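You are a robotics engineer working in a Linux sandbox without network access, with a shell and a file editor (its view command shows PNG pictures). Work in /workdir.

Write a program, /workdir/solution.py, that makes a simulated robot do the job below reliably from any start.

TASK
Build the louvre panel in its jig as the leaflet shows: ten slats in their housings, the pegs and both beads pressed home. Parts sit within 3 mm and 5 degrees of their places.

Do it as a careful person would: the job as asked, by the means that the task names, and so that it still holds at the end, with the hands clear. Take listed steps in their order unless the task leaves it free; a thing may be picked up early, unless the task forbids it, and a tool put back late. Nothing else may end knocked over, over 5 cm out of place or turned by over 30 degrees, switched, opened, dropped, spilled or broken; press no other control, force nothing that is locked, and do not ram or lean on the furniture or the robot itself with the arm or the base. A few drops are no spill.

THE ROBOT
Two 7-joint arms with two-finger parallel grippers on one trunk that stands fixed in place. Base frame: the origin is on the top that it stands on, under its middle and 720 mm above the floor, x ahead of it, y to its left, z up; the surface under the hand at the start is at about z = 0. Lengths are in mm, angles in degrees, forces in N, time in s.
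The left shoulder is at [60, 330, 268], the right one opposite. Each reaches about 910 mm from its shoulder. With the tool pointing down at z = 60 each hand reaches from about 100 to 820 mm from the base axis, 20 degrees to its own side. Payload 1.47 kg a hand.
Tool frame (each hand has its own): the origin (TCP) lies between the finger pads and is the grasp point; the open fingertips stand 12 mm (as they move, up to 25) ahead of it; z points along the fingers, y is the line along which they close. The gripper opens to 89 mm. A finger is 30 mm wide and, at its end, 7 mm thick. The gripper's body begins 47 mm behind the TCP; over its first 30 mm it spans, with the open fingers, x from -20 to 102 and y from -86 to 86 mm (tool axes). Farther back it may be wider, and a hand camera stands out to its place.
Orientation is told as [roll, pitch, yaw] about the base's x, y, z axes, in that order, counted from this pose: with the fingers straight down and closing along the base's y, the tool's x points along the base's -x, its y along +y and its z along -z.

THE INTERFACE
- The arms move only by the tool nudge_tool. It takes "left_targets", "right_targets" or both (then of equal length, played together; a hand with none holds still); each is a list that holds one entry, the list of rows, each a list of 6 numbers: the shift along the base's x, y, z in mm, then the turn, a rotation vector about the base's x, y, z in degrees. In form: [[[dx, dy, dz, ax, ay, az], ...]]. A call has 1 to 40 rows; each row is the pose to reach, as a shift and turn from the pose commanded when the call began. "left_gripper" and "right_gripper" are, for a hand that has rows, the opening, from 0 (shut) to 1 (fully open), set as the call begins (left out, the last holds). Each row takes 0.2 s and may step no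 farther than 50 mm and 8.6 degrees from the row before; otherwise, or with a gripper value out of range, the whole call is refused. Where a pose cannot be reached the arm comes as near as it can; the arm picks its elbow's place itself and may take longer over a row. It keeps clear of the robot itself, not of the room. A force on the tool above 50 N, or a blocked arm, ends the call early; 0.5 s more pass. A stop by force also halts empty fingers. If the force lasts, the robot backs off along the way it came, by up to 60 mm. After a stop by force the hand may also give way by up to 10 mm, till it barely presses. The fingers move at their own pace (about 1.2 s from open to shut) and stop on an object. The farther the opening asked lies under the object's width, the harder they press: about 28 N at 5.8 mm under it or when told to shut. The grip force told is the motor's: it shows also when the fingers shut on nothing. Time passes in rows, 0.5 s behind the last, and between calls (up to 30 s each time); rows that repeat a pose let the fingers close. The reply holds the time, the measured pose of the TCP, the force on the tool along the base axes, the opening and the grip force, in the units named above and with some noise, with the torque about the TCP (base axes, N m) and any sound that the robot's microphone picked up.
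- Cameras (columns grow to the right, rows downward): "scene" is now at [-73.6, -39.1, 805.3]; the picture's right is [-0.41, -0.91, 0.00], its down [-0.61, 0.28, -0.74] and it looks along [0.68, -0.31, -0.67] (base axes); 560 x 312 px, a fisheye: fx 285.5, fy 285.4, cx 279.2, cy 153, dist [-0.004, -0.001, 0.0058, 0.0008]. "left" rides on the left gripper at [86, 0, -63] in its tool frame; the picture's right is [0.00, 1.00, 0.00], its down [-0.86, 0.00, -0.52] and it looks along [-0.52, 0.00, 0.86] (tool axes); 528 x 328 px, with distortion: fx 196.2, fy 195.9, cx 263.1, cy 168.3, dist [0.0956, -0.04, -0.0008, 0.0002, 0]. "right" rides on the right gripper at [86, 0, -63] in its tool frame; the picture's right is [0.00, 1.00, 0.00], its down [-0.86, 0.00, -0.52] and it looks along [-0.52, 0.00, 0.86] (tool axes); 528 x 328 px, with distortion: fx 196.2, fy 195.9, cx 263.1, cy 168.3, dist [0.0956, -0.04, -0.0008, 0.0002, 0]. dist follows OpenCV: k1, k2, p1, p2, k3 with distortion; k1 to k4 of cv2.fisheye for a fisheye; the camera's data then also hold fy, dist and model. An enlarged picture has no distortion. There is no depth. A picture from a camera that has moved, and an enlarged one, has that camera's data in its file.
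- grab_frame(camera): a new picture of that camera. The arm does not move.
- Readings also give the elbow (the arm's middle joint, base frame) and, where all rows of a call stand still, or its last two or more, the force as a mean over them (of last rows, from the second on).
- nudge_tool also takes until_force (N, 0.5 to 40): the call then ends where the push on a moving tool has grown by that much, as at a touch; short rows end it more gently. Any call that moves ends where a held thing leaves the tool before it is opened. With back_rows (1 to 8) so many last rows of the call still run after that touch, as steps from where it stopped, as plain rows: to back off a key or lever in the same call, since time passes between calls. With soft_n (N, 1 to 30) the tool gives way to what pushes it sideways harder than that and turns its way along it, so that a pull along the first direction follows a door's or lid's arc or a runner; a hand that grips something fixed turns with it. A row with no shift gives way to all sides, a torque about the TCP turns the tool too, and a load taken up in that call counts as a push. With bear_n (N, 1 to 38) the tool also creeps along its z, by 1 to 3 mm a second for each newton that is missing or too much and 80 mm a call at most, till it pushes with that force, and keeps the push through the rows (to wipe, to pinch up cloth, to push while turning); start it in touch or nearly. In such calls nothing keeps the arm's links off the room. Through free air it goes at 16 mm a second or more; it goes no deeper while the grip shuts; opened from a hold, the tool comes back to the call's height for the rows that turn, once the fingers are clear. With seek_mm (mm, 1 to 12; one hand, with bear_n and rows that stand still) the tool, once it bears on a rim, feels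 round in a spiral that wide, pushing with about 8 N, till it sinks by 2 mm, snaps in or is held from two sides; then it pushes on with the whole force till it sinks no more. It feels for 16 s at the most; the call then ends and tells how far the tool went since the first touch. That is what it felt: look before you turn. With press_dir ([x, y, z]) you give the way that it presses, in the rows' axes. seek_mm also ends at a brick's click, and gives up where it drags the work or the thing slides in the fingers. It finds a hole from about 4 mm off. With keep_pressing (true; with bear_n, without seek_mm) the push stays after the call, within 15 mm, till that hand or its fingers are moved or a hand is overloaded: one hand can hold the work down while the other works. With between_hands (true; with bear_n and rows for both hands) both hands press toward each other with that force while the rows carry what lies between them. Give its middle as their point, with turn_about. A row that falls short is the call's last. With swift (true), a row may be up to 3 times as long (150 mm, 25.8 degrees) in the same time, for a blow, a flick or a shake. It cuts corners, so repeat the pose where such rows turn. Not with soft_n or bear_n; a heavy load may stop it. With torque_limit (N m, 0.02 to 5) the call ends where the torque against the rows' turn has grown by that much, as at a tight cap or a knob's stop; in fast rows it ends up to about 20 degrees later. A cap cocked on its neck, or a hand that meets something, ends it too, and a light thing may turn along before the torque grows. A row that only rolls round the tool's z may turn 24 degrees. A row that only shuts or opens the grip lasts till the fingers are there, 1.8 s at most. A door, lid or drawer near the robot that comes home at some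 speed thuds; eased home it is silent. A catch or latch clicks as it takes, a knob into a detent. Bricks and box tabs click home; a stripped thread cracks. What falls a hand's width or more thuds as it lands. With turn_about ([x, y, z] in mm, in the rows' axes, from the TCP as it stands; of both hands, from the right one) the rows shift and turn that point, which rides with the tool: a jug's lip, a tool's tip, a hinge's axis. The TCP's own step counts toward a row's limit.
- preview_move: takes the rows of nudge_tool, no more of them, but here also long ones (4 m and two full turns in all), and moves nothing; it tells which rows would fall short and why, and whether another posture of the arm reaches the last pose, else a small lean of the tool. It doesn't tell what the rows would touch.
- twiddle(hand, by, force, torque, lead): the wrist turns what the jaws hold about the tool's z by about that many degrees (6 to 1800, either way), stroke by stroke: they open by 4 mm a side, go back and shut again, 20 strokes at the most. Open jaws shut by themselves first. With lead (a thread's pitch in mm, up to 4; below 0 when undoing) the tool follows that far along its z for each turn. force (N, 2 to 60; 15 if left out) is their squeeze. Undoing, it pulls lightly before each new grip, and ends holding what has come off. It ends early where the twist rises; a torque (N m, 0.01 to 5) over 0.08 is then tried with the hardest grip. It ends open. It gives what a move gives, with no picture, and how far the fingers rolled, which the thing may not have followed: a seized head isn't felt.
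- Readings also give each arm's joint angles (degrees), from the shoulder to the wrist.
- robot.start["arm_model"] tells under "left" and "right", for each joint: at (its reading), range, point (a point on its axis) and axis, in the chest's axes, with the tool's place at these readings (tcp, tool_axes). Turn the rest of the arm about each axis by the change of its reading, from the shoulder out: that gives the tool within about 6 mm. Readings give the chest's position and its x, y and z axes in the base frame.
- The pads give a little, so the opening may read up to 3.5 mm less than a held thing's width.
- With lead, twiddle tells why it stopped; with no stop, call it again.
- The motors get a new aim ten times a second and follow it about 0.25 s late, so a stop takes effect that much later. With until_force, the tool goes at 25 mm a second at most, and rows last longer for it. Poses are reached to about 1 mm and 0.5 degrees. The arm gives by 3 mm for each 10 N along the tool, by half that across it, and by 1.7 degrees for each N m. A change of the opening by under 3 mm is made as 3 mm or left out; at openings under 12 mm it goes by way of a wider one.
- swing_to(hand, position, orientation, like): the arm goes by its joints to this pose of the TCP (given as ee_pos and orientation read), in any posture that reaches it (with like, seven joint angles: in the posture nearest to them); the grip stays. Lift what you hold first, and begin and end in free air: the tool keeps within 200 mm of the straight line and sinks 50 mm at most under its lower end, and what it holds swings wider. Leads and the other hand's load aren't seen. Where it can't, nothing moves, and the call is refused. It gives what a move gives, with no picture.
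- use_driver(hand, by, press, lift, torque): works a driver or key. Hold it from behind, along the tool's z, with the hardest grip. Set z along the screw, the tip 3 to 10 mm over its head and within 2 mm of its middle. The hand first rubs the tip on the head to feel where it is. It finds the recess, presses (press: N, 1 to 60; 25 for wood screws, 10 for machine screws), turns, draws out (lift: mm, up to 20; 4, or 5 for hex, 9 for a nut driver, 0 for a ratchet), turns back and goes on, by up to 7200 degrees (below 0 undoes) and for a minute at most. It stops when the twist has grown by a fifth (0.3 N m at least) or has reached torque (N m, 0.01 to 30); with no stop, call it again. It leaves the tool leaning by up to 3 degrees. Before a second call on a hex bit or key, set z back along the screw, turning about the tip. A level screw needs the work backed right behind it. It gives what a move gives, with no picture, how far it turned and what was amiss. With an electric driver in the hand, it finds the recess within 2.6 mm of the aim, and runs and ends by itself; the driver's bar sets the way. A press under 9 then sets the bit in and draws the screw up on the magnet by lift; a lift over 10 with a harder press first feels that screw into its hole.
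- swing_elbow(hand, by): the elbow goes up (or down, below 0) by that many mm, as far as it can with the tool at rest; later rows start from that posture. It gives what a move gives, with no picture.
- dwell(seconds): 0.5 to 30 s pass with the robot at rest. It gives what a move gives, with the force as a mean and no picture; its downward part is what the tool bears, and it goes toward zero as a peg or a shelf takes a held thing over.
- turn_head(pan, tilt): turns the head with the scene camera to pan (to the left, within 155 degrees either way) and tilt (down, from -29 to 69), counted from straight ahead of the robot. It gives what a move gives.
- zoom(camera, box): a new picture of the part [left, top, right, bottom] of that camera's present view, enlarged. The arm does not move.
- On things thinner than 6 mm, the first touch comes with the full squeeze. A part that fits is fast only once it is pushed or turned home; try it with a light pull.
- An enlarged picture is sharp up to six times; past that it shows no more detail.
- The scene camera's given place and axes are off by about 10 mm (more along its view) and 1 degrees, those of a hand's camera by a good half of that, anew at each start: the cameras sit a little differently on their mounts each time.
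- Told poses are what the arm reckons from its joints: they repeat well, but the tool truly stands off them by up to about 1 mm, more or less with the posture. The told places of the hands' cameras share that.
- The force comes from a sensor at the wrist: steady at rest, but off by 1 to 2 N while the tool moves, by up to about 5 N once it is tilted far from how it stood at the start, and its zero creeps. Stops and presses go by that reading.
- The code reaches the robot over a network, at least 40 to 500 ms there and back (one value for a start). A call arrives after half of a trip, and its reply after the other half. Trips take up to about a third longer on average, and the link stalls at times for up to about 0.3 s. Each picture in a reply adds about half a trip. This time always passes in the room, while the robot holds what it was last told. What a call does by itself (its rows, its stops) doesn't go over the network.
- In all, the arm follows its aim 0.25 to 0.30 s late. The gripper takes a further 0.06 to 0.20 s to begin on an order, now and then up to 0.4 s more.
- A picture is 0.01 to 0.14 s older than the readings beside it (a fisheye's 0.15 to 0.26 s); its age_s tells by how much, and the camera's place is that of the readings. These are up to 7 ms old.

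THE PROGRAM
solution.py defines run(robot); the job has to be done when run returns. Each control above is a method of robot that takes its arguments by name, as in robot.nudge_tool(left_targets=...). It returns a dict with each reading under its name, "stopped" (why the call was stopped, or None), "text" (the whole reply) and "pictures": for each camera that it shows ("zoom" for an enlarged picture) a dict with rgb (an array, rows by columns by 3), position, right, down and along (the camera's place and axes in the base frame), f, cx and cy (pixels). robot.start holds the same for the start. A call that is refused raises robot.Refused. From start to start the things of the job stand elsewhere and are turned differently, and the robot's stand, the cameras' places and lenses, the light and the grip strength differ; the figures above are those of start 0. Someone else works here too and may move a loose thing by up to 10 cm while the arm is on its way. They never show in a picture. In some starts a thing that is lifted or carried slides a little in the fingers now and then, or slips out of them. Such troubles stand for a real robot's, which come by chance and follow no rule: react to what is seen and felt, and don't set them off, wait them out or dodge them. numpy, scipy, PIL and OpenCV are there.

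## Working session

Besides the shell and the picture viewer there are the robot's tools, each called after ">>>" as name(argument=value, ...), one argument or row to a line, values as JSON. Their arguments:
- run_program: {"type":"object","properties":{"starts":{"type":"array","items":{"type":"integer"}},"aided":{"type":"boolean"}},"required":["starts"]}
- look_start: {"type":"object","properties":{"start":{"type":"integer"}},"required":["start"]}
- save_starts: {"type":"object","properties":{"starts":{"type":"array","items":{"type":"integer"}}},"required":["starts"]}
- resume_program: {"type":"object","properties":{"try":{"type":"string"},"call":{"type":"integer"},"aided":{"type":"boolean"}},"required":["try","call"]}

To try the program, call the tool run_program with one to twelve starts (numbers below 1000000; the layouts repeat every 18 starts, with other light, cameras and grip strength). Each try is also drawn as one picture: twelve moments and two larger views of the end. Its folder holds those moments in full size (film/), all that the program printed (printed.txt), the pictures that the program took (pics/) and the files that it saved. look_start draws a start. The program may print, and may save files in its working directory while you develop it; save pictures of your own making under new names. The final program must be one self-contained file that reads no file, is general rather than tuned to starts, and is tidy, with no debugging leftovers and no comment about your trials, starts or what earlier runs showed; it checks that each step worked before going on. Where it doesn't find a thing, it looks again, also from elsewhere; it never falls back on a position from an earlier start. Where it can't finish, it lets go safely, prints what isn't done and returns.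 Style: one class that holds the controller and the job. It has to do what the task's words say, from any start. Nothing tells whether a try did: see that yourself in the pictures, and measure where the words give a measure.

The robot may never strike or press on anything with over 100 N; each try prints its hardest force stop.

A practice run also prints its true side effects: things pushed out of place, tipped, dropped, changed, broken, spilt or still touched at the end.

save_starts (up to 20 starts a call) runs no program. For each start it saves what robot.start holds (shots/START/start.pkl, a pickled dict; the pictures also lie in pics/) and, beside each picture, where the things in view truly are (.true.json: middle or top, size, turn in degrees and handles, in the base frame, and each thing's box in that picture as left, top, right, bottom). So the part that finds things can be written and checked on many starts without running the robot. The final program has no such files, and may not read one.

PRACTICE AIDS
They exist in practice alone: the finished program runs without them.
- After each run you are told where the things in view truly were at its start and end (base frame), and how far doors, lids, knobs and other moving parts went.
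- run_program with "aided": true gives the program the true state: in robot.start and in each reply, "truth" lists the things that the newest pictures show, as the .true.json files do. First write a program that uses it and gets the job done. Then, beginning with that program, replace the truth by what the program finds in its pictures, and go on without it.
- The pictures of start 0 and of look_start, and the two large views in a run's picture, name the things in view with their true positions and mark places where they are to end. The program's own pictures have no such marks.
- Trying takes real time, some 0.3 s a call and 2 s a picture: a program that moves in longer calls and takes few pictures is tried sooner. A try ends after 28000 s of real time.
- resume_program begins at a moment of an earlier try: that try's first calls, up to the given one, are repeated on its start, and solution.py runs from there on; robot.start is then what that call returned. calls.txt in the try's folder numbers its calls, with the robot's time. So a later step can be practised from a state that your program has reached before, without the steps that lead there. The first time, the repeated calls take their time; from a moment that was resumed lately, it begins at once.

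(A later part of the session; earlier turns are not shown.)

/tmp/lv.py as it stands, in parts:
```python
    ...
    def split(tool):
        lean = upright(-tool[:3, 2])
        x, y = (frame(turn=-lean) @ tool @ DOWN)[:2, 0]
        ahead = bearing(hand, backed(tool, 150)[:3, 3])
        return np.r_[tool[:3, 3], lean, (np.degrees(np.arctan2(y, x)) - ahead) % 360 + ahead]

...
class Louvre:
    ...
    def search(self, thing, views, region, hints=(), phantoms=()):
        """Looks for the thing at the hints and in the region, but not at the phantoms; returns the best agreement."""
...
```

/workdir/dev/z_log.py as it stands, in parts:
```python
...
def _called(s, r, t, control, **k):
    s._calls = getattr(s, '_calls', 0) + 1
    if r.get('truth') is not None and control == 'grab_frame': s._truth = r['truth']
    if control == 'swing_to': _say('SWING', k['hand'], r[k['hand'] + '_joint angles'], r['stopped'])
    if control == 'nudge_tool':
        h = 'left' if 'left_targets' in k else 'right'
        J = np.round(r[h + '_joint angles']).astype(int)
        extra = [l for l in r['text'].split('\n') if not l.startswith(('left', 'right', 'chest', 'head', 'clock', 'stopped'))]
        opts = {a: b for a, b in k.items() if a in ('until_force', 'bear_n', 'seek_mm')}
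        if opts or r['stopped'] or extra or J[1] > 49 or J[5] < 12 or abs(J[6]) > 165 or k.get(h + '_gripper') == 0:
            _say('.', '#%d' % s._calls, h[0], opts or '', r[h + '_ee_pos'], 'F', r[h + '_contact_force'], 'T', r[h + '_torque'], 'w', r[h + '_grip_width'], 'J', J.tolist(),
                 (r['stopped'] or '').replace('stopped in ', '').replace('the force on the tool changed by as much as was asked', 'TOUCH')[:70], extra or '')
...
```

```bash
cd /workdir; sed -n '/DROP/,$p' runs/047_start65/log.txt | grep -v -E 'search|plan |> find' | cut -c1-215 | sed 's/; the commanded pose now lies on the row.s l//'
```

```text
DROP slat@[508.   80.4  64.2 -22.4  -1.9  -5. ]
 refit 0.63 last 0.64 slat@[ 509.2   89.4   25.8    2.   -93.3 -151.5] err [ 0.2 -0.6  0.8] yaw 92.0 tilt 62 #65
> pry slat@[ 509.2   89.4   25.8    2.   -93.3 -151.5] 0 t=531
 . #69 r {'until_force': 3} [437.9, 90.8, 57.6] F [1.3, 0.9, -0.1] T [0.1, 0.16, 0.0] w 44.5 J [35, 27, 17, 117, -56, 32, 5] row 23 (right hand): TOUCH 
 . #71 r {'until_force': 5} [495.8, 92.3, 59.8] F [0.6, -1.7, 3.7] T [0.06, 0.27, 0.06] w 44.5 J [32, 32, 17, 109, -54, 32, -3] row 22 (right hand): TOUCH 
 . #72 r {'bear_n': 6} [564.2, 95.6, 94.6] F [0.5, -0.3, 0.7] T [0.03, 0.12, 0.0] w 44.5 J [28, 36, 19, 97, -47, 37, -16]  
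 . #73 r {'until_force': 6} [567.0, 100.7, 94.2] F [0.9, -0.8, 0.7] T [0.11, 0.17, 0.02] w 44.5 J [35, 41, 14, 86, -43, 51, 2]  
 . #74 r {'until_force': 4} [566.6, 101.0, 76.4] F [0.6, -0.7, 0.9] T [0.12, 0.14, 0.03] w 44.5 J [36, 42, 14, 86, -44, 50, 3]  
 . #75 r {'until_force': 6} [554.7, 101.2, 77.4] F [0.8, -0.3, 0.6] T [0.05, 0.15, -0.01] w 44.5 J [36, 41, 14, 89, -44, 49, 4]  
 refit 0.62 last 0.64 slat@[568.9  91.3  25.6 117.8   0.5  -0. ] err [-0.1 -0.7  0.6] yaw 90.0 tilt 61 #89
> pick left PINCH [  58.3   13.1   -6.9    0.2 -154.   -92.9] w33 o51 of slat@[568.9  91.3  25.6 117.8   0.5  -0. ] t=598
 refit 0.63 last 0.63 slat@[569.   91.   25.6 117.8   0.4  -0. ] err [ 0.  -1.   0.6] yaw 90.0 tilt 61 #91
 refit 0.66 last 0.66 slat@[569.2  91.1  25.7 117.9   0.4  -0. ] err [ 0.2 -0.9  0.7] yaw 90.0 tilt 61 #93
 . #95 l {'until_force': 4} [627.2, 91.6, 38.7] F [0.8, -0.4, -0.3] T [0.07, 0.13, 0.0] w 50.7 J [31, 42, -10, 90, 9, 49, 18]  
 . #96 l  [628.5, 91.8, 40.3] F [1.2, -0.4, 2.9] T [0.08, 0.16, -0.01] w 6.0 J [31, 41, -10, 90, 9, 49, 18]  
> lay_down t=614
 . #99 l {'until_force': 3} [656.8, 51.2, 40.7] F [0.6, -0.4, 0.2] T [0.09, 0.15, 0.0] w 6.0 J [40, 52, -23, 74, 21, 58, 104] row 22 (left hand): TOUCHi 
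 . #100 l  [656.7, 51.2, 40.6] F [0.9, -0.5, -0.5] T [0.08, 0.15, 0.0] w 46.0 J [40, 52, -23, 74, 21, 58, 104]  
 refit 0.73 last 0.52 slat@[653.3  -9.7  33.   -5.5   5.4 -90. ] err [-3.7 -0.7  0. ] yaw -180.0 tilt 0 #117
> pick right grip [45.5  0.  33.1  0.  20.   0. ] w6 o24 of slat@[653.3  -9.7  33.   -5.5   5.4 -90. ] t=660
 refit 0.80 last 0.80 slat@[653.7  -9.6  33.1  -5.5   5.4 -89.9] err [-3.3 -0.6  0.1] yaw -180.0 tilt 0 #119
 refit 0.85 last 0.82 slat@[653.8  -9.7  33.2  -5.5   5.4 -90. ] err [-3.2 -0.7  0.2] yaw -180.0 tilt 0 #121
 . #123 r {'until_force': 4} [658.2, -54.7, 65.9] F [0.0, 0.4, 0.4] T [-0.08, 0.01, 0.01] w 24.4 J [3, 50, 22, 77, 5, 56, -74]  
 . #124 r  [658.0, -55.3, 66.0] F [-0.2, 0.8, 0.7] T [-0.16, -0.04, 0.0] w 6.0 J [3, 50, 22, 76, 5, 56, -73]  
. #126 r  [623.5, 10.3, 156.1] F [1.0, 0.1, 0.6] T [-0.06, 0.07, 0.0] w 6.0 J [25, 67, 20, 24, -13, 102, -91] row 12 (right hand): the arm was blocked (upper arm on something outsi ['the right upper arm leant on som
. #127 r  [519.8, 92.7, 115.7] F [-0.2, -0.5, 0.5] T [0.08, -0.06, -0.01] w 6.0 J [23, 53, 33, 61, -22, 84, -133]  ['the right upper arm leant on something, up to 13 N', 'hardest press of base, trunk or arm so far: 
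DROP slat@[479.8  85.6  76.8  -4.   -8.1   6.1]
. #128 r  [519.5, 92.9, 115.3] F [-0.2, -0.2, 0.5] T [0.04, -0.04, -0.01] w 22.1 J [23, 53, 33, 61, -22, 84, -133]  ['hardest press of base, trunk or arm so far: 75 N', 'stops so far: 1']
 . #129 r  [397.7, -304.9, 255.6] F [0.7, -0.7, 1.1] T [0.11, 0.09, -0.01] w 22.1 J [-11, -25, 13, 135, 5, 72, -45]  ['hardest press of base, trunk or arm so far: 75 N', 'stops so far: 1']
 . #130 r  [359.2, -430.3, 299.6] F [0.2, -0.2, 0.5] T [0.04, 0.05, 0.0] w 22.1 J [-27, -32, 6, 135, 4, 78, -23]  ['hardest press of base, trunk or arm so far: 75 N', 'stops so far: 1']
 . #131 l  [479.4, 85.1, 186.4] F [0.6, -0.4, -0.6] T [0.06, 0.1, -0.01] w 88.9 J [26, 6, 5, 118, -1, 57, -79]  ['hardest press of base, trunk or arm so far: 75 N', 'stops so far: 1']
 . #133 l  [480.4, 85.4, 186.4] F [0.9, -0.9, -0.4] T [0.11, 0.15, -0.01] w 88.9 J [28, 6, 2, 118, 0, 57, 0]  ['hardest press of base, trunk or arm so far: 75 N', 'stops so far: 1']
 . #135 l  [479.9, 85.5, 186.2] F [0.5, -0.8, -0.5] T [0.11, 0.09, -0.01] w 88.9 J [31, 6, -1, 118, 0, 57, 80]  ['hardest press of base, trunk or arm so far: 75 N', 'stops so far: 1']
 . #137 l  [491.8, 87.1, 149.1] F [0.5, -0.5, -0.6] T [0.08, 0.09, -0.01] w 88.9 J [20, 10, 10, 118, -2, 52, -73]  ['hardest press of base, trunk or arm so far: 75 N', 'stops so far: 1']
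 . #139 l  [492.4, 87.7, 148.6] F [0.6, -0.8, -0.5] T [0.12, 0.1, 0.0] w 88.9 J [25, 10, 4, 118, -1, 52, 1]  ['hardest press of base, trunk or arm so far: 75 N', 'stops so far: 1']
 . #141 l  [491.7, 87.4, 148.9] F [0.6, -0.7, -0.5] T [0.09, 0.1, -0.01] w 88.9 J [31, 10, -1, 118, 0, 52, 75]  ['hardest press of base, trunk or arm so far: 75 N', 'stops so far: 1']
 refit 0.82 last 0.79 slat@[ 492.1   87.3   32.6    0.    -0.1 -172.8] err [ 0.1 -0.7 -0.4] yaw -83.0 tilt 0 #142
> pick left grip [ 0.   0.  34.1  0.   0.   0. ] w6 o24 of slat@[ 492.1   87.3   32.6    0.    -0.1 -172.8] t=713
 . #143 l  [492.1, 87.4, 177.0] F [0.6, -0.6, -0.5] T [0.09, 0.1, -0.01] w 23.7 J [28, 8, 2, 116, 0, 56, 37]  ['hardest press of base, trunk or arm so far: 75 N', 'stops so far: 1']
 refit 0.81 last 0.81 slat@[ 491.6   87.    32.6   -0.    -0.2 -173. ] err [-0.4 -1.  -0.4] yaw -83.0 tilt 0 #144
 . #145 l  [491.3, 87.5, 111.7] F [0.6, -0.7, -0.5] T [0.1, 0.11, -0.01] w 23.7 J [31, 13, -2, 121, 1, 46, 36]  ['hardest press of base, trunk or arm so far: 75 N', 'stops so far: 1']
 refit 0.82 last 0.79 slat@[ 491.8   87.1   32.7   -0.1   -0.2 -172.9] err [-0.2 -0.9 -0.3] yaw -83.0 tilt 0 #146
 . #147 l  [491.6, 87.2, 101.4] F [0.5, -0.7, -0.5] T [0.1, 0.09, 0.0] w 23.7 J [31, 14, -2, 121, 1, 45, 36]  ['hardest press of base, trunk or arm so far: 75 N', 'stops so far: 1']
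 . #148 l {'until_force': 4} [491.6, 86.8, 67.1] F [0.6, -0.6, -0.4] T [0.08, 0.11, -0.01] w 23.7 J [31, 18, -2, 122, 1, 39, 36]  ['hardest press of base, trunk or arm so far: 75 N', 'stops so far: 1']
 . #149 l  [491.5, 86.8, 67.0] F [0.6, -0.6, -0.4] T [0.08, 0.1, -0.01] w 6.0 J [31, 18, -2, 122, 1, 39, 36]  ['hardest press of base, trunk or arm so far: 75 N', 'stops so far: 1']
 . #150 l  [491.6, 86.8, 117.3] F [0.7, -0.7, -0.9] T [0.11, 0.11, -0.02] w 6.0 J [31, 13, -2, 120, 0, 47, 36]  ['hardest press of base, trunk or arm so far: 75 N', 'stops so far: 1']
. #151 l  [494.4, 102.7, 98.3] F [0.6, -0.8, -0.6] T [0.06, 0.09, -0.07] w 6.0 J [15, 10, 4, 134, 69, 36, -41]  ['hardest press of base, trunk or arm so far: 75 N', 'stops so far: 1']
DROP slat@[498.3  81.5  71.6 -11.2  58.6 168.8]
. #152 l  [494.6, 102.9, 98.3] F [0.6, -0.9, -0.3] T [0.07, 0.1, -0.08] w 22.1 J [15, 10, 4, 134, 69, 36, -41]  ['hardest press of base, trunk or arm so far: 75 N', 'stops so far: 1']
 . #153 l  [498.1, 81.1, 186.5] F [0.7, -0.6, -0.5] T [0.09, 0.12, -0.01] w 88.9 J [23, 9, 7, 113, -1, 58, -79]  ['hardest press of base, trunk or arm so far: 75 N', 'stops so far: 1']
 . #155 l  [498.2, 81.4, 186.0] F [0.8, -0.6, -0.5] T [0.09, 0.13, -0.01] w 88.9 J [27, 9, 2, 113, 0, 58, 0]  ['hardest press of base, trunk or arm so far: 75 N', 'stops so far: 1']
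 . #157 l  [498.5, 81.7, 186.0] F [0.9, -0.8, -0.5] T [0.11, 0.15, -0.01] w 88.9 J [32, 9, -2, 114, 0, 58, 80]  ['hardest press of base, trunk or arm so far: 75 N', 'stops so far: 1']
 . #159 l  [501.8, 82.3, 140.9] F [0.9, -0.7, -0.6] T [0.1, 0.14, -0.01] w 88.9 J [22, 13, 8, 116, -2, 51, -73]  ['hardest press of base, trunk or arm so far: 75 N', 'stops so far: 1']
 . #161 l  [502.1, 81.5, 140.6] F [0.8, -0.9, -0.7] T [0.12, 0.14, -0.01] w 88.9 J [29, 13, 1, 116, 0, 51, 0]  ['hardest press of base, trunk or arm so far: 75 N', 'stops so far: 1']
 . #163 l  [502.1, 82.7, 140.1] F [0.9, -0.6, -0.7] T [0.09, 0.14, -0.01] w 88.9 J [35, 13, -6, 116, 2, 51, 74]  ['hardest press of base, trunk or arm so far: 75 N', 'stops so far: 1']
 refit 0.69 last 0.54 slat@[502.   81.9  24.4  70.1   0.8   0.4] err [-0.  -1.1 -0.6] yaw -90.0 tilt 63 #164
> pry slat@[502.   81.9  24.4  70.1   0.8   0.4] 0 t=756
 . #165 l  [349.6, 480.5, 299.9] F [0.8, -0.8, -0.8] T [0.11, 0.12, -0.01] w 88.9 J [20, -39, -35, 132, -21, 82, -6]  ['hardest press of base, trunk or arm so far: 75 N', 'stops so far: 1']
 . #167 r  [413.5, 93.8, 91.6] F [0.7, -0.2, 1.3] T [0.04, 0.18, 0.01] w 43.9 J [8, 30, 51, 118, -66, 47, 11]  ['hardest press of base, trunk or arm so far: 75 N', 'stops so far: 1']
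 . #169 r {'until_force': 3} [433.0, 92.3, 51.7] F [0.8, -0.5, 1.6] T [0.07, 0.22, 0.02] w 43.9 J [25, 30, 29, 116, -63, 37, 10]  ['hardest press of base, trunk or arm so far: 75 N', 'stops so far: 1']
 . #170 r {'until_force': 5} [490.8, 93.0, 51.5] F [-0.1, -0.1, 1.2] T [0.06, 0.22, 0.02] w 43.9 J [23, 35, 28, 108, -61, 37, 3] row 22 (right hand): TOUCH ['hardest press
 . #171 r {'bear_n': 6} [544.7, 93.6, 88.1] F [0.7, -0.5, 0.9] T [0.06, 0.15, 0.01] w 43.9 J [20, 37, 29, 100, -56, 41, -7]  ['hardest press of base, trunk or arm so far: 75 N', 'stops so far: 1']
 . #172 r {'until_force': 6} [551.0, 104.7, 88.3] F [0.8, -0.5, 0.8] T [0.09, 0.14, 0.0] w 43.9 J [29, 42, 25, 87, -51, 55, 9]  ['hardest press of base, trunk or arm so far: 75 N', 'stops so far: 1']
 . #173 r {'until_force': 4} [551.5, 104.0, 70.0] F [1.0, -0.5, 1.5] T [0.11, 0.22, 0.0] w 43.9 J [30, 44, 24, 87, -52, 54, 10]  ['hardest press of base, trunk or arm so far: 75 N', 'stops so far: 1']
 . #174 r {'until_force': 6} [538.8, 103.9, 69.4] F [0.9, -0.5, 0.9] T [0.09, 0.18, -0.01] w 43.9 J [30, 42, 24, 90, -52, 53, 12]  ['hardest press of base, trunk or arm so far: 75 N', 'stops so far: 1']
 . #175 r  [539.3, 103.8, 129.8] F [0.6, -0.6, 1.2] T [0.1, 0.16, 0.01] w 43.9 J [29, 37, 26, 89, -48, 58, 7]  ['hardest press of base, trunk or arm so far: 75 N', 'stops so far: 1']
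 . #176 r  [359.4, -430.2, 299.9] F [0.5, 0.3, 0.9] T [-0.04, 0.08, -0.01] w 43.9 J [-12, -32, -5, 134, -3, 78, -16]  ['hardest press of base, trunk or arm so far: 75 N', 'stops so far: 1']
 . #177 l  [502.1, 81.8, 185.9] F [0.6, -0.4, -0.6] T [0.05, 0.12, -0.01] w 88.9 J [36, 10, -8, 112, 2, 58, -81]  ['hardest press of base, trunk or arm so far: 75 N', 'stops so far: 1']
 . #179 l  [501.9, 81.7, 186.3] F [0.8, -0.5, -0.7] T [0.08, 0.14, -0.01] w 88.9 J [40, 10, -12, 112, 2, 58, -2]  ['hardest press of base, trunk or arm so far: 75 N', 'stops so far: 1']
 . #181 l  [502.2, 81.8, 186.4] F [0.6, -0.6, -0.6] T [0.09, 0.1, -0.01] w 88.9 J [50, 10, -22, 112, 5, 58, 77]  ['hardest press of base, trunk or arm so far: 75 N', 'stops so far: 1']
 . #183 l  [558.3, 83.2, 140.5] F [0.7, -0.5, -0.7] T [0.07, 0.12, 0.0] w 88.9 J [30, 22, -4, 104, 2, 55, -76]  ['hardest press of base, trunk or arm so far: 75 N', 'stops so far: 1']
 . #185 l  [558.0, 83.2, 140.3] F [0.5, -0.5, -0.7] T [0.07, 0.09, -0.01] w 88.9 J [39, 22, -14, 104, 6, 55, -4]  ['hardest press of base, trunk or arm so far: 75 N', 'stops so far: 1']
 . #187 l  [558.5, 83.1, 140.5] F [0.5, -0.5, -0.7] T [0.08, 0.09, -0.01] w 88.9 J [50, 24, -27, 104, 12, 56, 67]  ['hardest press of base, trunk or arm so far: 75 N', 'stops so far: 1']
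 refit 0.65 last 0.51 slat@[ 558.6   82.8   24.3    1.9 -144.2 -106.2] err [ 0.6 -1.2 -0.7] yaw -89.0 tilt 63 #188
> pick left PINCH [-58.3  23.5  -2.2 -95.2  -0.    0. ] w36 o54 of slat@[ 558.6   82.8   24.3    1.9 -144.2 -106.2] t=824
 . #189 l  [616.0, 112.8, 154.8] F [0.4, -0.6, -0.9] T [0.06, 0.08, -0.03] w 53.6 J [31, 26, -15, 96, 22, 56, 7]  ['hardest press of base, trunk or arm so far: 75 N', 'stops so far: 1']
 refit 0.55 last 0.55 slat@[ 557.3   83.4   24.2    2.  -144.2 -106.2] err [-0.7 -0.6 -0.8] yaw -89.0 tilt 63 #190
 . #191 l  [615.2, 99.2, 90.9] F [0.3, -0.7, -0.8] T [0.08, 0.07, -0.02] w 53.6 J [32, 32, -15, 99, 25, 49, 4]  ['hardest press of base, trunk or arm so far: 75 N', 'stops so far: 1']
 refit 0.58 last 0.58 slat@[ 557.2   83.2   24.1    2.1 -144.1 -106.1] err [-0.8 -0.8 -0.9] yaw -89.0 tilt 63 #192
 . #193 l  [615.1, 97.6, 81.0] F [0.4, -0.3, -0.8] T [0.03, 0.07, -0.02] w 53.6 J [32, 33, -14, 99, 26, 48, 4]  ['hardest press of base, trunk or arm so far: 75 N', 'stops so far: 1']
 . #194 l {'until_force': 4} [615.4, 89.5, 45.4] F [0.6, -0.4, -0.4] T [0.04, 0.1, -0.03] w 53.6 J [31, 37, -13, 98, 28, 44, 3]  ['hardest press of base, trunk or arm so far: 75 N', 'stops so far: 1']
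 . #195 l  [617.7, 89.5, 56.9] F [-5.6, 1.9, 16.3] T [0.34, 0.33, 0.07] w 16.4 J [32, 36, -13, 98, 27, 45, 4]  ['hardest press of base, trunk or arm so far: 75 N', 'stops so far: 1']
 . #196 l  [615.2, 89.3, 95.7] F [0.3, -0.7, -0.8] T [0.08, 0.06, -0.03] w 6.0 J [32, 32, -14, 98, 25, 49, 6]  ['hardest press of base, trunk or arm so far: 75 N', 'stops so far: 1']
> lay_down t=840
 . #197 l  [656.7, 50.5, 100.5] F [0.5, -0.6, -0.5] T [0.09, 0.08, 0.0] w 6.0 J [46, 49, -32, 72, 26, 65, 102]  ['hardest press of base, trunk or arm so far: 75 N', 'stops so far: 1']
 . #198 l {'until_force': 3} [656.7, 51.4, 66.6] F [0.3, -0.4, 0.0] T [0.1, 0.07, -0.02] w 6.0 J [45, 52, -31, 74, 27, 62, 102] row 16 (left hand): TOUCHi ['hardest press 
 . #199 l  [656.6, 51.3, 66.5] F [0.5, -0.5, -0.5] T [0.07, 0.08, -0.01] w 49.7 J [45, 52, -31, 74, 27, 62, 102]  ['hardest press of base, trunk or arm so far: 75 N', 'stops so far: 1']
 . #200 l  [656.7, 51.3, 122.1] F [0.4, -0.6, -0.6] T [0.09, 0.08, -0.01] w 49.7 J [45, 48, -32, 71, 25, 68, 103]  ['hardest press of base, trunk or arm so far: 75 N', 'stops so far: 1']
 . #201 l  [349.7, 480.3, 299.1] F [0.5, -0.6, -0.7] T [0.09, 0.08, -0.01] w 49.7 J [36, -47, -44, 131, -31, 88, 4]  ['hardest press of base, trunk or arm so far: 75 N', 'stops so far: 1']
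 . #203 r  [619.2, -27.2, 179.6] F [0.5, -0.4, 1.2] T [0.04, 0.12, 0.01] w 88.9 J [10, 26, 21, 98, -13, 44, 88]  ['hardest press of base, trunk or arm so far: 75 N', 'stops so far: 1']
 . #205 r  [619.2, -27.1, 180.1] F [0.6, 0.6, 0.3] T [-0.09, 0.1, -0.02] w 88.9 J [-2, 29, 36, 97, -23, 46, 14]  ['hardest press of base, trunk or arm so far: 75 N', 'stops so far: 1']
 . #208 r  [619.4, -27.4, 180.3] F [0.6, 0.2, 1.2] T [-0.04, 0.13, -0.01] w 88.9 J [-6, 30, 41, 97, -27, 47, -63]  ['hardest press of base, trunk or arm so far: 75 N', 'stops so far: 1']
 . #211 r  [628.7, -21.3, 145.1] F [0.9, -0.5, 0.4] T [0.07, 0.13, 0.02] w 88.9 J [26, 29, 3, 97, -2, 40, 76]  ['hardest press of base, trunk or arm so far: 75 N', 'stops so far: 1']
 . #213 r  [627.9, -21.4, 145.3] F [0.7, 0.3, 0.4] T [-0.05, 0.11, -0.01] w 88.9 J [15, 29, 16, 97, -12, 40, 8]  ['hardest press of base, trunk or arm so far: 75 N', 'stops so far: 1']
 . #215 r  [628.3, -21.3, 145.1] F [0.4, 0.4, 0.8] T [-0.07, 0.09, -0.02] w 88.9 J [4, 32, 30, 96, -23, 42, -61]  ['hardest press of base, trunk or arm so far: 75 N', 'stops so far: 1']
 refit 0.75 last 0.52 slat@[653.1  -6.9  32.7   5.5   5.4  89.8] err [-2.9 -0.9 -0.3] yaw 0.0 tilt 0 #217
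> pick right grip [-45.5   0.   33.1 -31.3  -0.  177.3] w6 o24 of slat@[653.1  -6.9  32.7   5.5   5.4  89.8] t=886
< truncated lines 99-156 >
...far: 1']
 . #281 l  [522.3, 13.0, 144.0] F [0.6, -0.3, -0.2] T [0.06, 0.06, -0.16] w 6.0 J [28, 12, 0, 127, 84, 31, -26]  ['hardest press of base, trunk or arm so far: 75 N', 'stops so far: 1']
 . #282 r  [572.1, -12.2, 135.3] F [-0.5, 1.4, 0.4] T [-0.19, -0.06, -0.01] w 49.9 J [19, 32, -1, 95, 50, 64, -28]  ['hardest press of base, trunk or arm so far: 75 N', 'stops so far: 1']
 . #283 r  [593.6, -77.2, 207.9] F [-0.5, 1.7, 0.9] T [-0.27, -0.08, 0.0] w 49.9 J [13, 28, -4, 90, 46, 76, -26]  ['hardest press of base, trunk or arm so far: 75 N', 'stops so far: 1']
 . #284 r  [359.4, -429.5, 299.7] F [0.2, -0.1, 0.9] T [0.02, 0.03, -0.01] w 49.9 J [1, -33, -15, 134, -8, 78, -10]  ['hardest press of base, trunk or arm so far: 75 N', 'stops so far: 1']
  refit 0.71 last 0.66 slat@[ 550.4   -6.2  119.2    8.9  -65.6 -149.2] err [ 1.4 -1.2 -1.8] yaw -72.0 tilt 48 #286
  held [20.3  0.1 34.1  0.   0.  -0.2]
. #287 l  [446.5, 95.2, 113.8] F [0.5, -0.3, -0.3] T [0.02, 0.09, -0.07] w 6.0 J [28, 2, -4, 139, 48, 35, -14]  ['hardest press of base, trunk or arm so far: 75 N', 'stops so far: 1']
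DROP slat@[ 467.4   79.9   83.7    1.1  -43.3 -172.8]
. #288 l  [446.6, 95.2, 113.5] F [0.6, -0.2, -0.3] T [0.0, 0.09, -0.07] w 22.1 J [28, 2, -4, 139, 48, 35, -14]  ['hardest press of base, trunk or arm so far: 75 N', 'stops so far: 1']
 . #289 l  [467.3, 79.9, 186.2] F [0.7, -0.3, -0.3] T [0.04, 0.11, -0.02] w 88.4 J [30, 4, 2, 119, 0, 57, -80]  ['hardest press of base, trunk or arm so far: 75 N', 'stops so far: 1']
 . #291 l  [467.4, 80.2, 186.6] F [0.6, -0.2, -0.3] T [0.04, 0.1, -0.01] w 88.4 J [31, 4, 0, 119, 0, 57, 0]  ['hardest press of base, trunk or arm so far: 75 N', 'stops so far: 1']
 . #293 l  [467.2, 79.7, 186.3] F [0.5, -0.1, -0.4] T [0.02, 0.09, -0.01] w 88.4 J [33, 4, -2, 119, 0, 57, 80]  ['hardest press of base, trunk or arm so far: 75 N', 'stops so far: 1']
 . #295 l  [461.8, 81.7, 140.9] F [0.6, -0.4, -0.2] T [0.06, 0.1, 0.0] w 88.4 J [25, 7, 7, 124, -1, 49, -74]  ['hardest press of base, trunk or arm so far: 75 N', 'stops so far: 1']
 . #297 l  [461.7, 81.8, 140.5] F [0.5, 0.0, -0.2] T [0.01, 0.08, 0.0] w 88.4 J [28, 7, 3, 124, -1, 49, 0]  ['hardest press of base, trunk or arm so far: 75 N', 'stops so far: 1']
 . #299 l  [461.8, 82.0, 141.0] F [0.7, -0.3, -0.3] T [0.04, 0.11, -0.01] w 88.4 J [32, 7, 0, 124, 0, 49, 75]  ['hardest press of base, trunk or arm so far: 75 N', 'stops so far: 1']
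 refit 0.69 last 0.55 slat@[462.   81.8  24.1  71.5   0.3  -0.9] err [ 1.  -1.2 -0.9] yaw -91.0 tilt 63 #300
> pry slat@[462.   81.8  24.1  71.5   0.3  -0.9] 0 t=1085
 . #301 l  [461.9, 82.0, 186.3] F [0.7, -0.1, -0.4] T [0.01, 0.1, -0.02] w 88.4 J [24, 3, 7, 121, 0, 56, -80]  ['hardest press of base, trunk or arm so far: 75 N', 'stops so far: 1']
 . #303 l  [462.0, 81.9, 185.9] F [0.6, -0.1, -0.5] T [0.02, 0.1, -0.01] w 88.4 J [26, 3, 6, 121, 0, 56, 0]  ['hardest press of base, trunk or arm so far: 75 N', 'stops so far: 1']
 . #305 l  [462.1, 81.7, 185.9] F [0.7, 0.0, -0.4] T [0.0, 0.11, -0.01] w 88.4 J [27, 3, 5, 121, 0, 56, 80]  ['hardest press of base, trunk or arm so far: 75 N', 'stops so far: 1']
 . #307 l  [461.9, 81.5, 140.9] F [0.7, 0.0, -0.4] T [0.01, 0.12, -0.01] w 88.4 J [20, 7, 12, 124, -2, 49, -74]  ['hardest press of base, trunk or arm so far: 75 N', 'stops so far: 1']
 . #309 l  [461.6, 81.2, 140.7] F [0.5, -0.3, -0.3] T [0.05, 0.08, -0.01] w 88.4 J [24, 7, 8, 124, -1, 49, 1]  ['hardest press of base, trunk or arm so far: 75 N', 'stops so far: 1']
 . #311 l  [461.8, 81.5, 141.6] F [0.6, -0.2, -0.4] T [0.04, 0.1, -0.01] w 88.4 J [28, 7, 4, 124, 0, 49, 75]  ['hardest press of base, trunk or arm so far: 75 N', 'stops so far: 1']
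 refit 0.69 last 0.54 slat@[ 461.8   81.8   24.1   -1.3 -145.9 -104.8] err [ 0.8 -1.2 -0.9] yaw -91.0 tilt 63 #312
> drag slat@[ 461.8   81.8   24.1   -1.3 -145.9 -104.8] 0 t=1114
 . #313 l  [461.4, 81.7, 93.5] F [0.6, -0.4, -0.3] T [0.06, 0.09, -0.02] w 0.0 J [24, 12, 8, 127, -2, 42, 33]  ['hardest press of base, trunk or arm so far: 75 N', 'stops so far: 1']
 . #314 l {'until_force': 3} [461.8, 81.7, 56.3] F [0.5, -0.3, 0.3] T [0.1, 0.13, -0.01] w 0.0 J [28, 16, 4, 128, -2, 36, 33] row 21 (left hand): TOUCHi ['hardest press of
 . #315 l  [461.8, 81.7, 56.2] F [-0.9, 0.7, 4.0] T [0.09, 0.21, -0.05] w 0.0 J [28, 16, 4, 128, -2, 36, 33]  ['hardest press of base, trunk or arm so far: 75 N', 'stops so far: 1']
 . #316 l {'until_force': 12} [461.3, 122.4, 53.9] F [0.5, -0.4, -0.4] T [0.07, 0.08, -0.01] w 0.0 J [24, 14, 3, 132, -1, 34, 28]  ['hardest press of base, trunk or arm so far: 75 N', 'stops so far: 1']
 . #317 l  [461.9, 121.6, 113.6] F [0.4, -0.2, -0.7] T [0.05, 0.08, -0.01] w 0.0 J [24, 6, 3, 130, -1, 44, 28]  ['hardest press of base, trunk or arm so far: 75 N', 'stops so far: 1']
 . #318 l  [461.6, 81.9, 185.7] F [0.4, -0.2, -0.6] T [0.04, 0.06, -0.01] w 88.4 J [22, 3, 10, 120, -1, 57, -79]  ['hardest press of base, trunk or arm so far: 75 N', 'stops so far: 1']
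 . #320 l  [461.8, 82.1, 185.3] F [0.5, -0.3, -0.4] T [0.06, 0.09, -0.02] w 88.4 J [23, 3, 9, 120, 0, 56, 0]  ['hardest press of base, trunk or arm so far: 75 N', 'stops so far: 1']
 . #322 l  [461.7, 81.5, 185.5] F [0.5, -0.3, -0.5] T [0.05, 0.09, -0.01] w 88.4 J [25, 3, 7, 120, 0, 56, 80]  ['hardest press of base, trunk or arm so far: 75 N', 'stops so far: 1']
 . #324 l  [461.9, 82.1, 140.3] F [0.4, -0.5, -0.4] T [0.08, 0.07, -0.01] w 88.4 J [18, 7, 14, 124, -2, 49, -73]  ['hardest press of base, trunk or arm so far: 75 N', 'stops so far: 1']
 . #326 l  [462.3, 81.9, 140.3] F [0.4, -0.4, -0.2] T [0.06, 0.07, -0.01] w 88.4 J [22, 7, 10, 124, -2, 49, 1]  ['hardest press of base, trunk or arm so far: 75 N', 'stops so far: 1']
 . #328 l  [462.0, 82.0, 140.4] F [0.3, -0.3, -0.3] T [0.05, 0.06, -0.02] w 88.4 J [26, 7, 6, 124, -1, 49, 76]  ['hardest press of base, trunk or arm so far: 75 N', 'stops so far: 1']
 refit 0.67 last 0.52 slat@[461.9  81.8  24.3  71.4   0.2  -0.8] err [ 0.9 -1.2 -0.7] yaw -91.0 tilt 63 #329
> pry slat@[461.9  81.8  24.3  71.4   0.2  -0.8] 1 t=1156
 . #330 l  [549.5, 80.5, 90.6] F [0.3, -0.5, -0.4] T [0.08, 0.05, -0.02] w 43.7 J [10, 45, 20, 77, -3, 83, -63]  ['hardest press of base, trunk or arm so far: 75 N', 'stops so far: 1']
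 . #331 l {'until_force': 3} [530.7, 80.8, 50.4] F [0.4, -0.4, -0.3] T [0.06, 0.07, -0.01] w 43.7 J [9, 44, 20, 85, -3, 76, -63]  ['hardest press of base, trunk or arm so far: 75 N', 'stops so far: 1']
 . #332 l {'until_force': 5} [503.6, 81.7, 50.2] F [0.6, -0.5, -0.3] T [0.08, 0.07, -0.03] w 43.7 J [8, 40, 20, 93, -2, 72, -62]  ['hardest press of base, trunk or arm so far: 75 N', 'stops so far: 1']
 . #333 l {'until_force': 6} [515.7, 81.4, 50.3] F [0.2, -0.6, -0.2] T [0.09, 0.03, -0.03] w 43.7 J [9, 42, 20, 89, -2, 74, -63]  ['hardest press of base, trunk or arm so far: 75 N', 'stops so far: 1']
 . #334 l  [516.3, 81.5, 110.9] F [0.2, -0.4, -0.1] T [0.08, 0.02, -0.04] w 43.7 J [8, 37, 21, 87, -1, 81, -62]  ['hardest press of base, trunk or arm so far: 75 N', 'stops so far: 1']
 . #335 l  [461.7, 82.4, 186.1] F [0.5, -0.5, 0.0] T [0.08, 0.09, -0.01] w 88.9 J [5, 3, 27, 121, -2, 56, -79]  ['hardest press of base, trunk or arm so far: 75 N', 'stops so far: 1']
 . #337 l  [461.7, 82.2, 186.5] F [0.4, -0.6, 0.1] T [0.09, 0.06, -0.01] w 88.9 J [8, 3, 24, 121, -2, 56, 1]  ['hardest press of base, trunk or arm so far: 75 N', 'stops so far: 1']
 . #339 l  [461.4, 81.7, 185.7] F [0.3, -0.3, 0.0] T [0.05, 0.06, -0.01] w 88.9 J [11, 3, 22, 120, -2, 56, 82]  ['hardest press of base, trunk or arm so far: 75 N', 'stops so far: 1']
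 . #341 l  [442.1, 82.6, 139.3] F [0.5, -0.6, 0.0] T [0.09, 0.09, -0.01] w 88.9 J [7, 4, 26, 128, -3, 48, -73]  ['hardest press of base, trunk or arm so far: 75 N', 'stops so far: 1']
 . #343 l  [441.3, 82.5, 139.7] F [0.6, -0.6, 0.1] T [0.08, 0.1, -0.01] w 88.9 J [10, 4, 23, 128, -2, 48, 2]  ['hardest press of base, trunk or arm so far: 75 N', 'stops so far: 1']
 . #345 l  [441.2, 82.4, 139.2] F [0.5, -0.5, -0.2] T [0.08, 0.08, -0.02] w 88.9 J [14, 4, 20, 128, -2, 48, 76]  ['hardest press of base, trunk or arm so far: 75 N', 'stops so far: 1']
 refit 0.66 last 0.53 slat@[ 441.9   82.8   23.7    0.1 -143.3 -107.7] err [ 0.9 -1.2 -1.3] yaw -90.0 tilt 63 #346
> drag slat@[ 441.9   82.8   23.7    0.1 -143.3 -107.7] 1 t=1201
 . #347 l  [441.8, 82.8, 93.1] F [0.4, -0.5, 0.1] T [0.07, 0.07, 0.0] w 0.0 J [12, 10, 21, 130, -5, 41, 36]  ['hardest press of base, trunk or arm so far: 75 N', 'stops so far: 1']
 . #348 l {'until_force': 3} [441.6, 83.0, 55.9] F [0.3, -0.3, 0.6] T [0.08, 0.09, 0.0] w 0.0 J [13, 14, 20, 132, -8, 35, 39] row 21 (left hand): TOUCHi ['hardest press of
 . #349 l  [441.6, 83.0, 55.9] F [-1.5, 0.8, 4.9] T [0.09, 0.11, -0.01] w 0.0 J [13, 14, 20, 132, -8, 35, 39]  ['hardest press of base, trunk or arm so far: 75 N', 'stops so far: 1']
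 . #350 l {'until_force': 12} [469.7, 111.1, 53.2] F [0.5, -0.6, 0.4] T [0.09, 0.08, -0.01] w 0.0 J [10, 16, 18, 130, -9, 35, 34]  ['hardest press of base, trunk or arm so far: 75 N', 'stops so far: 1']
 . #351 l  [469.7, 111.2, 113.5] F [0.6, -0.4, 0.1] T [0.06, 0.1, -0.02] w 0.0 J [9, 9, 20, 128, -4, 44, 31]  ['hardest press of base, trunk or arm so far: 75 N', 'stops so far: 1']
 . #352 l  [442.2, 82.9, 185.4] F [0.5, -0.5, 0.1] T [0.08, 0.08, -0.02] w 88.9 J [7, 0, 26, 124, 0, 56, -80]  ['hardest press of base, trunk or arm so far: 75 N', 'stops so far: 1']
 . #354 l  [442.0, 82.1, 184.9] F [0.5, -0.5, 0.1] T [0.08, 0.08, -0.02] w 88.9 J [7, 0, 26, 124, 0, 55, 0]  ['hardest press of base, trunk or arm so far: 75 N', 'stops so far: 1']
 . #356 l  [442.1, 82.6, 185.4] F [0.5, -0.3, 0.3] T [0.04, 0.08, -0.01] w 88.9 J [8, 0, 25, 124, 0, 56, 80]  ['hardest press of base, trunk or arm so far: 75 N', 'stops so far: 1']
 . #358 l  [441.8, 82.7, 139.4] F [0.6, -0.4, 0.2] T [0.06, 0.09, 0.0] w 88.9 J [6, 4, 27, 128, -3, 48, -73]  ['hardest press of base, trunk or arm so far: 75 N', 'stops so far: 1']
 . #360 l  [441.9, 82.9, 139.8] F [0.5, -0.5, 0.1] T [0.08, 0.08, -0.01] w 88.9 J [10, 4, 24, 128, -2, 49, 2]  ['hardest press of base, trunk or arm so far: 75 N', 'stops so far: 1']
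 . #362 l  [442.0, 82.5, 140.5] F [0.4, -0.4, 0.0] T [0.05, 0.07, -0.01] w 88.9 J [13, 4, 20, 128, -2, 48, 76]  ['hardest press of base, trunk or arm so far: 75 N', 'stops so far: 1']
 refit 0.68 last 0.52 slat@[ 441.9   82.8   23.5    0.1 -143.5 -107.4] err [-0.1 -1.2 -1.5] yaw -90.0 tilt 63 #363
> pry slat@[ 441.9   82.8   23.5    0.1 -143.5 -107.4] 2 t=1244
 . #364 l  [442.2, 83.2, 185.7] F [0.3, -0.5, 0.1] T [0.08, 0.06, -0.02] w 88.9 J [11, 0, 22, 124, 0, 56, -80]  ['hardest press of base, trunk or arm so far: 75 N', 'stops so far: 1']
 . #366 l  [442.1, 82.3, 185.3] F [0.2, -0.3, 0.0] T [0.05, 0.05, -0.01] w 88.9 J [11, 0, 22, 124, 0, 56, 0]  ['hardest press of base, trunk or arm so far: 75 N', 'stops so far: 1']
 . #368 l  [441.9, 82.7, 185.8] F [0.2, -0.6, 0.0] T [0.09, 0.05, -0.01] w 88.9 J [12, 0, 21, 124, 0, 56, 80]  ['hardest press of base, trunk or arm so far: 75 N', 'stops so far: 1']
 . #370 l  [442.4, 82.6, 139.8] F [0.2, -0.4, 0.3] T [0.07, 0.04, 0.0] w 88.9 J [10, 4, 24, 128, -2, 49, -73]  ['hardest press of base, trunk or arm so far: 75 N', 'stops so far: 1']
 . #372 l  [442.1, 82.7, 140.1] F [0.1, -0.5, -0.1] T [0.09, 0.03, 0.0] w 88.9 J [13, 4, 20, 128, -2, 48, 2]  ['hardest press of base, trunk or arm so far: 75 N', 'stops so far: 1']
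 . #374 l  [442.2, 82.8, 140.8] F [0.3, -0.5, 0.3] T [0.09, 0.04, -0.01] w 88.9 J [16, 4, 17, 128, -1, 48, 76]  ['hardest press of base, trunk or arm so far: 75 N', 'stops so far: 1']
 refit 0.68 last 0.53 slat@[ 441.9   82.7   23.7    0.2 -143.2 -107.8] err [-0.1 -1.3 -1.3] yaw -90.0 tilt 63 #375
> drag slat@[ 441.9   82.7   23.7    0.2 -143.2 -107.8] 2 t=1274
 . #376 l  [442.0, 82.7, 93.1] F [0.3, -0.7, 0.1] T [0.11, 0.05, -0.01] w 0.0 J [8, 10, 25, 130, -7, 41, 38]  ['hardest press of base, trunk or arm so far: 75 N', 'stops so far: 1']
 . #377 l {'until_force': 3} [441.8, 83.0, 55.6] F [-0.1, 0.0, 0.6] T [0.06, 0.05, -0.01] w 0.0 J [9, 15, 24, 132, -11, 35, 41] row 21 (left hand): TOUCHi ['hardest press 
 . #378 l  [441.8, 83.0, 55.5] F [-1.8, 1.0, 4.8] T [0.08, 0.09, -0.01] w 0.0 J [9, 15, 24, 132, -11, 35, 41]  ['hardest press of base, trunk or arm so far: 75 N', 'stops so far: 1']
 . #379 l {'until_force': 12} [413.5, 111.2, 52.8] F [0.3, -0.6, 0.2] T [0.1, 0.05, -0.01] w 0.0 J [7, 9, 24, 140, -7, 32, 37]  ['hardest press of base, trunk or arm so far: 75 N', 'stops so far: 1']
 . #380 l  [413.5, 110.9, 113.7] F [0.2, -0.4, -0.1] T [0.07, 0.04, -0.01] w 0.0 J [6, 0, 26, 138, 0, 42, 32]  ['hardest press of base, trunk or arm so far: 75 N', 'stops so far: 1']
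 . #381 l  [442.4, 82.8, 185.2] F [0.2, -0.5, 0.0] T [0.08, 0.03, -0.02] w 88.9 J [8, 0, 25, 124, 0, 56, -80]  ['hardest press of base, trunk or arm so far: 75 N', 'stops so far: 1']
 . #383 l  [442.2, 82.6, 185.7] F [0.3, -0.5, 0.1] T [0.07, 0.05, -0.02] w 88.9 J [9, 0, 24, 124, 0, 56, 0]  ['hardest press of base, trunk or arm so far: 75 N', 'stops so far: 1']
 . #385 l  [441.5, 82.8, 185.5] F [0.4, -0.5, 0.2] T [0.08, 0.07, -0.02] w 88.9 J [9, 0, 24, 124, 0, 56, 80]  ['hardest press of base, trunk or arm so far: 75 N', 'stops so far: 1']
 . #387 l  [441.4, 82.3, 139.5] F [0.6, -0.4, 0.3] T [0.06, 0.09, -0.01] w 88.9 J [8, 4, 26, 128, -2, 48, -73]  ['hardest press of base, trunk or arm so far: 75 N', 'stops so far: 1']
 . #389 l  [441.7, 82.9, 139.7] F [0.4, -0.3, 0.1] T [0.04, 0.06, -0.02] w 88.9 J [11, 4, 22, 128, -2, 48, 1]  ['hardest press of base, trunk or arm so far: 75 N', 'stops so far: 1']
 . #391 l  [441.5, 82.7, 140.4] F [0.3, -0.3, 0.1] T [0.05, 0.05, -0.02] w 88.9 J [14, 4, 19, 128, -2, 48, 76]  ['hardest press of base, trunk or arm so far: 75 N', 'stops so far: 1']
 refit 0.64 last 0.51 slat@[ 442.1   82.8   23.6    0.  -143.4 -107.5] err [ 0.1 -1.2 -1.4] yaw -90.0 tilt 63 #392
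> pry slat@[ 442.1   82.8   23.6    0.  -143.4 -107.5] 3 t=1318
 . #393 l  [530.0, 83.7, 90.6] F [0.3, -0.3, 0.1] T [0.06, 0.01, -0.01] w 43.9 J [-1, 44, 34, 84, -11, 81, -56]  ['hardest press of base, trunk or arm so far: 75 N', 'stops so far: 1']
 . #395 l {'until_force': 3} [511.5, 83.5, 49.5] F [0.2, -0.3, 0.0] T [0.05, 0.01, -0.01] w 43.9 J [18, 39, 7, 91, 6, 73, -67]  ['hardest press of base, trunk or arm so far: 75 N', 'stops so far: 1']
 . #396 l {'until_force': 5} [504.0, 83.3, 49.2] F [0.2, -0.5, -0.1] T [0.09, 0.02, -0.03] w 43.9 J [19, 38, 7, 93, 6, 72, -67]  ['hardest press of base, trunk or arm so far: 75 N', 'stops so far: 1']
 . #397 l {'until_force': 6} [516.2, 83.9, 49.9] F [-0.1, -0.3, 0.0] T [0.06, -0.02, -0.02] w 43.9 J [18, 40, 7, 90, 6, 74, -67]  ['hardest press of base, trunk or arm so far: 75 N', 'stops so far: 1']
 . #398 l  [516.3, 84.0, 109.8] F [0.1, -0.3, -0.1] T [0.06, 0.01, -0.02] w 43.9 J [18, 35, 8, 87, 6, 81, -66]  ['hardest press of base, trunk or arm so far: 75 N', 'stops so far: 1']
END t=1338 calls 398 cpu 99
```

```bash
cd /workdir; for f in runs/0{3,4}*/log.txt; do n=$(grep -c 'leant' $f); [ $n -gt 0 ] && echo $f $n $(grep 'leant' $f | head -1 | cut -c1-150); done; echo; python3 - <<'EOF'
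import glob,re
import numpy as np
rows=[]
for f in glob.glob('/workdir/runs/0[234]*/log.txt'):
    for l in open(f):
        m=re.search(r'#\d+ ([lr]) .*J \[([^\]]*)\]',l)
        if m:
            J=eval('['+m.group(2)+']')
            if J[1]>=50: rows.append((m.group(1),J[0],J[1],J[2],'leant' in l,f.split('/')[-2]))
for h in 'rl':
    R=[r for r in rows if r[0]==h]
    print(h,len(R),'leant:',[r[1:4]+r[5:] for r in R if r[4]][:12])
    print('  free, highest:',sorted({r[1:4] for r in R if not r[4]},key=lambda r:-r[1])[:25])
EOF
```

```text
runs/030_start23/log.txt 4 . #631 r {'until_force': 4} [637.2, -530.2, 74.3] F [-0.8, -0.5, -0.7] T [0.08, -0.12, 0.02] w 30.4 J [-27, 37, 10, 91, -8, 52, 22] ['the right upp
runs/030_start35/log.txt 5 . #558 r [636.7, -630.4, 119.3] F [-0.1, 0.2, 0.1] T [-0.04, -0.02, 0.0] w 30.7 J [-42, 44, 22, 75, -17, 65, -12] ['the right upper arm leant on s
runs/033_start41/log.txt 4 . #105 r [486.5, -646.5, 151.3] F [0.2, -0.3, 0.3] T [0.03, 0.04, 0.0] w 58.0 J [-25, 27, -22, 95, 24, 75, -69] ['the right upper arm leant on som
runs/042_start58/log.txt 3 . #464 r [610.4, -670.2, 200.3] F [-1.0, 0.0, 0.7] T [0.01, -0.14, 0.01] w 88.8 J [-22, 38, -14, 68, 9, 74, 76] ['the right upper arm leant on som
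runs/043_start61/log.txt 7 . #1 r [410.0, -216.2, 309.4] F [-0.3, 0.1, 0.5] T [0.0, -0.05, -0.04] w 89.0 J [94, -46, -53, 122, -35, 90, -173] row 8 (right hand): the arm was bl
runs/043_start62/log.txt 7 . #1 r [429.0, -174.6, 275.0] F [0.3, -0.2, -0.5] T [0.03, 0.05, -0.02] w 88.9 J [98, -36, -60, 123, -32, 80, -175] row 8 (right hand): the arm was b
runs/043_start63/log.txt 7 . #1 r [370.9, -126.0, 365.4] F [-0.2, 0.5, -0.5] T [-0.05, 0.0, -0.02] w 88.7 J [100, -35, -47, 113, -24, 92, -175] row 9 (right hand): the arm was
runs/043_start65/log.txt 7 . #1 r [354.4, -172.7, 336.8] F [0.3, 0.0, 0.4] T [0.0, 0.04, 0.0] w 88.9 J [90, -43, -42, 124, -27, 91, -175] row 9 (right hand): the arm was blocke
runs/043_start66/log.txt 7 . #1 r [364.1, -147.6, 358.1] F [0.3, -0.3, -0.3] T [0.02, 0.03, -0.02] w 88.8 J [96, -39, -44, 117, -26, 93, -175] row 9 (right hand): the arm was b
runs/047_start65/log.txt 2 . #126 r [623.5, 10.3, 156.1] F [1.0, 0.1, 0.6] T [-0.06, 0.07, 0.0] w 6.0 J [25, 67, 20, 24, -13, 102, -91] row 12 (right hand): the arm was blocked

r 31 leant: [(25, 67, 20, '047_start65'), (23, 53, 33, '047_start65')]
  free, highest: [(-6, 85, 127), (-5, 84, 127), (-6, 84, 127), (-6, 82, 125), (-8, 79, 120), (10, 56, 13), (9, 55, 13), (-129, 55, 135), (23, 53, 33), (43, 53, -15), (43, 52, -41), (11, 52, -40), (5, 52, 13), (55, 51, 13), (59, 51, -4), (3, 50, 23), (5, 50, 5), (36, 50, 39), (3, 50, 22), (11, 50, -4), (9, 50, 13)]
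l 45 leant: []
  free, highest: [(11, 68, 4), (9, 65, 7), (17, 61, 6), (42, 56, -23), (28, 56, 16), (16, 56, 6), (7, 55, 9), (8, 54, 6), (16, 53, 15), (8, 53, 6), (22, 52, 40), (42, 52, -24), (40, 52, -23), (22, 52, 39), (45, 52, -31), (32, 52, 20), (-49, 52, 7), (22, 52, -1), (42, 51, -24), (20, 51, 9), (41, 51, -18), (42, 51, 9), (41, 50, 7), (34, 50, -13), (33, 50, -12)]
```

```bash
cd /workdir; python3 - <<'EOF'
import re
s=open('dev/z_log.py').read()
s=s.replace("('left', 'right', 'chest', 'head', 'clock', 'stopped'))]","('left', 'right', 'chest', 'head', 'clock', 'stopped', 'hardest', 'stops so far'))]")
open('dev/z_log.py','w').write(s)
for r in ('030_start23','030_start35','033_start41','042_start58'):
    print(r)
    for l in open('/workdir/runs/%s/log.txt'%r):
        if 'leant' in l: print('  ',re.sub(r'F \[.*?w ','w ',l.strip())[:210])
EOF
ls runs/042_start58; tail -3 runs/042_start58/printed.txt
```

```text
030_start23
   . #631 r {'until_force': 4} [637.2, -530.2, 74.3] w 30.4 J [-27, 37, 10, 91, -8, 52, 22]  ['the right upper arm leant on something, up to 6 N']
   . #659 r  [636.9, -565.6, 110.0] w 30.7 J [-28, 37, 7, 86, -5, 58, 15]  ['the right upper arm leant on something, up to 4 N']
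   . #660 r {'until_force': 4} [637.8, -565.8, 74.2] w 30.7 J [-27, 40, 7, 87, -5, 54, 15]  ['the right upper arm leant on something, up to 5 N']
   . #661 r  [637.7, -566.4, 74.3] w 12.9 J [-28, 40, 7, 87, -5, 54, 15]  ['the right upper arm leant on something, up to 6 N']
030_start35
   . #558 r  [636.7, -630.4, 119.3] w 30.7 J [-42, 44, 22, 75, -17, 65, -12]  ['the right upper arm leant on something, up to 5 N']
   . #561 r  [637.4, -630.3, 110.4] w 30.7 J [-42, 44, 22, 75, -17, 64, -12]  ['the right upper arm leant on something, up to 5 N']
   . #562 r {'until_force': 4} [636.8, -630.8, 75.2] w 30.7 J [-42, 47, 21, 77, -18, 59, -11]  ['the right upper arm leant on something, up to 9 N']
   . #563 r  [636.6, -630.9, 74.8] w 12.8 J [-42, 47, 21, 77, -18, 59, -11]  ['the right upper arm leant on something, up to 8 N']
   . #564 r  [636.6, -630.9, 125.4] w 12.8 J [-42, 43, 21, 75, -16, 65, -12]  ['the right upper arm leant on something, up to 9 N']
033_start41
   . #105 r  [486.5, -646.5, 151.3] w 58.0 J [-25, 27, -22, 95, 24, 75, -69]  ['the right upper arm leant on something, up to 4 N']
   . #286 r  [653.2, -613.3, 98.9] w 88.9 J [-20, 45, -8, 73, 6, 62, -78]  ['the right upper arm leant on something, up to 8 N']
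   . #289 r  [666.1, -624.1, 90.0] w 88.9 J [1, 44, -35, 89, 35, 41, 54]  ['the right upper arm leant on something, up to 5 N']
   . #311 r  [605.5, -578.9, 160.5] w 88.9 J [-37, 29, 16, 90, -9, 62, -74]  ['the right upper arm leant on something, up to 6 N']
042_start58
   . #464 r  [610.4, -670.2, 200.3] w 88.8 J [-22, 38, -14, 68, 9, 74, 76]  ['the right upper arm leant on something, up to 8 N']
   . #466 r  [611.3, -670.2, 199.7] w 88.8 J [-31, 38, -1, 68, 1, 74, 0]  ['the right upper arm leant on something, up to 6 N']
   . #468 r  [611.0, -670.3, 200.4] w 88.8 J [-39, 38, 12, 69, -7, 74, -76]  ['the right upper arm leant on something, up to 4 N']
calls.txt
dump.pkl
film
film.png
log.txt
pics
printed.txt
solution.py
rail 1: the fingers met something above the rail
rail 1: the fingers met something above the rail
Not done: rail 1, rail 2, bead 2
```

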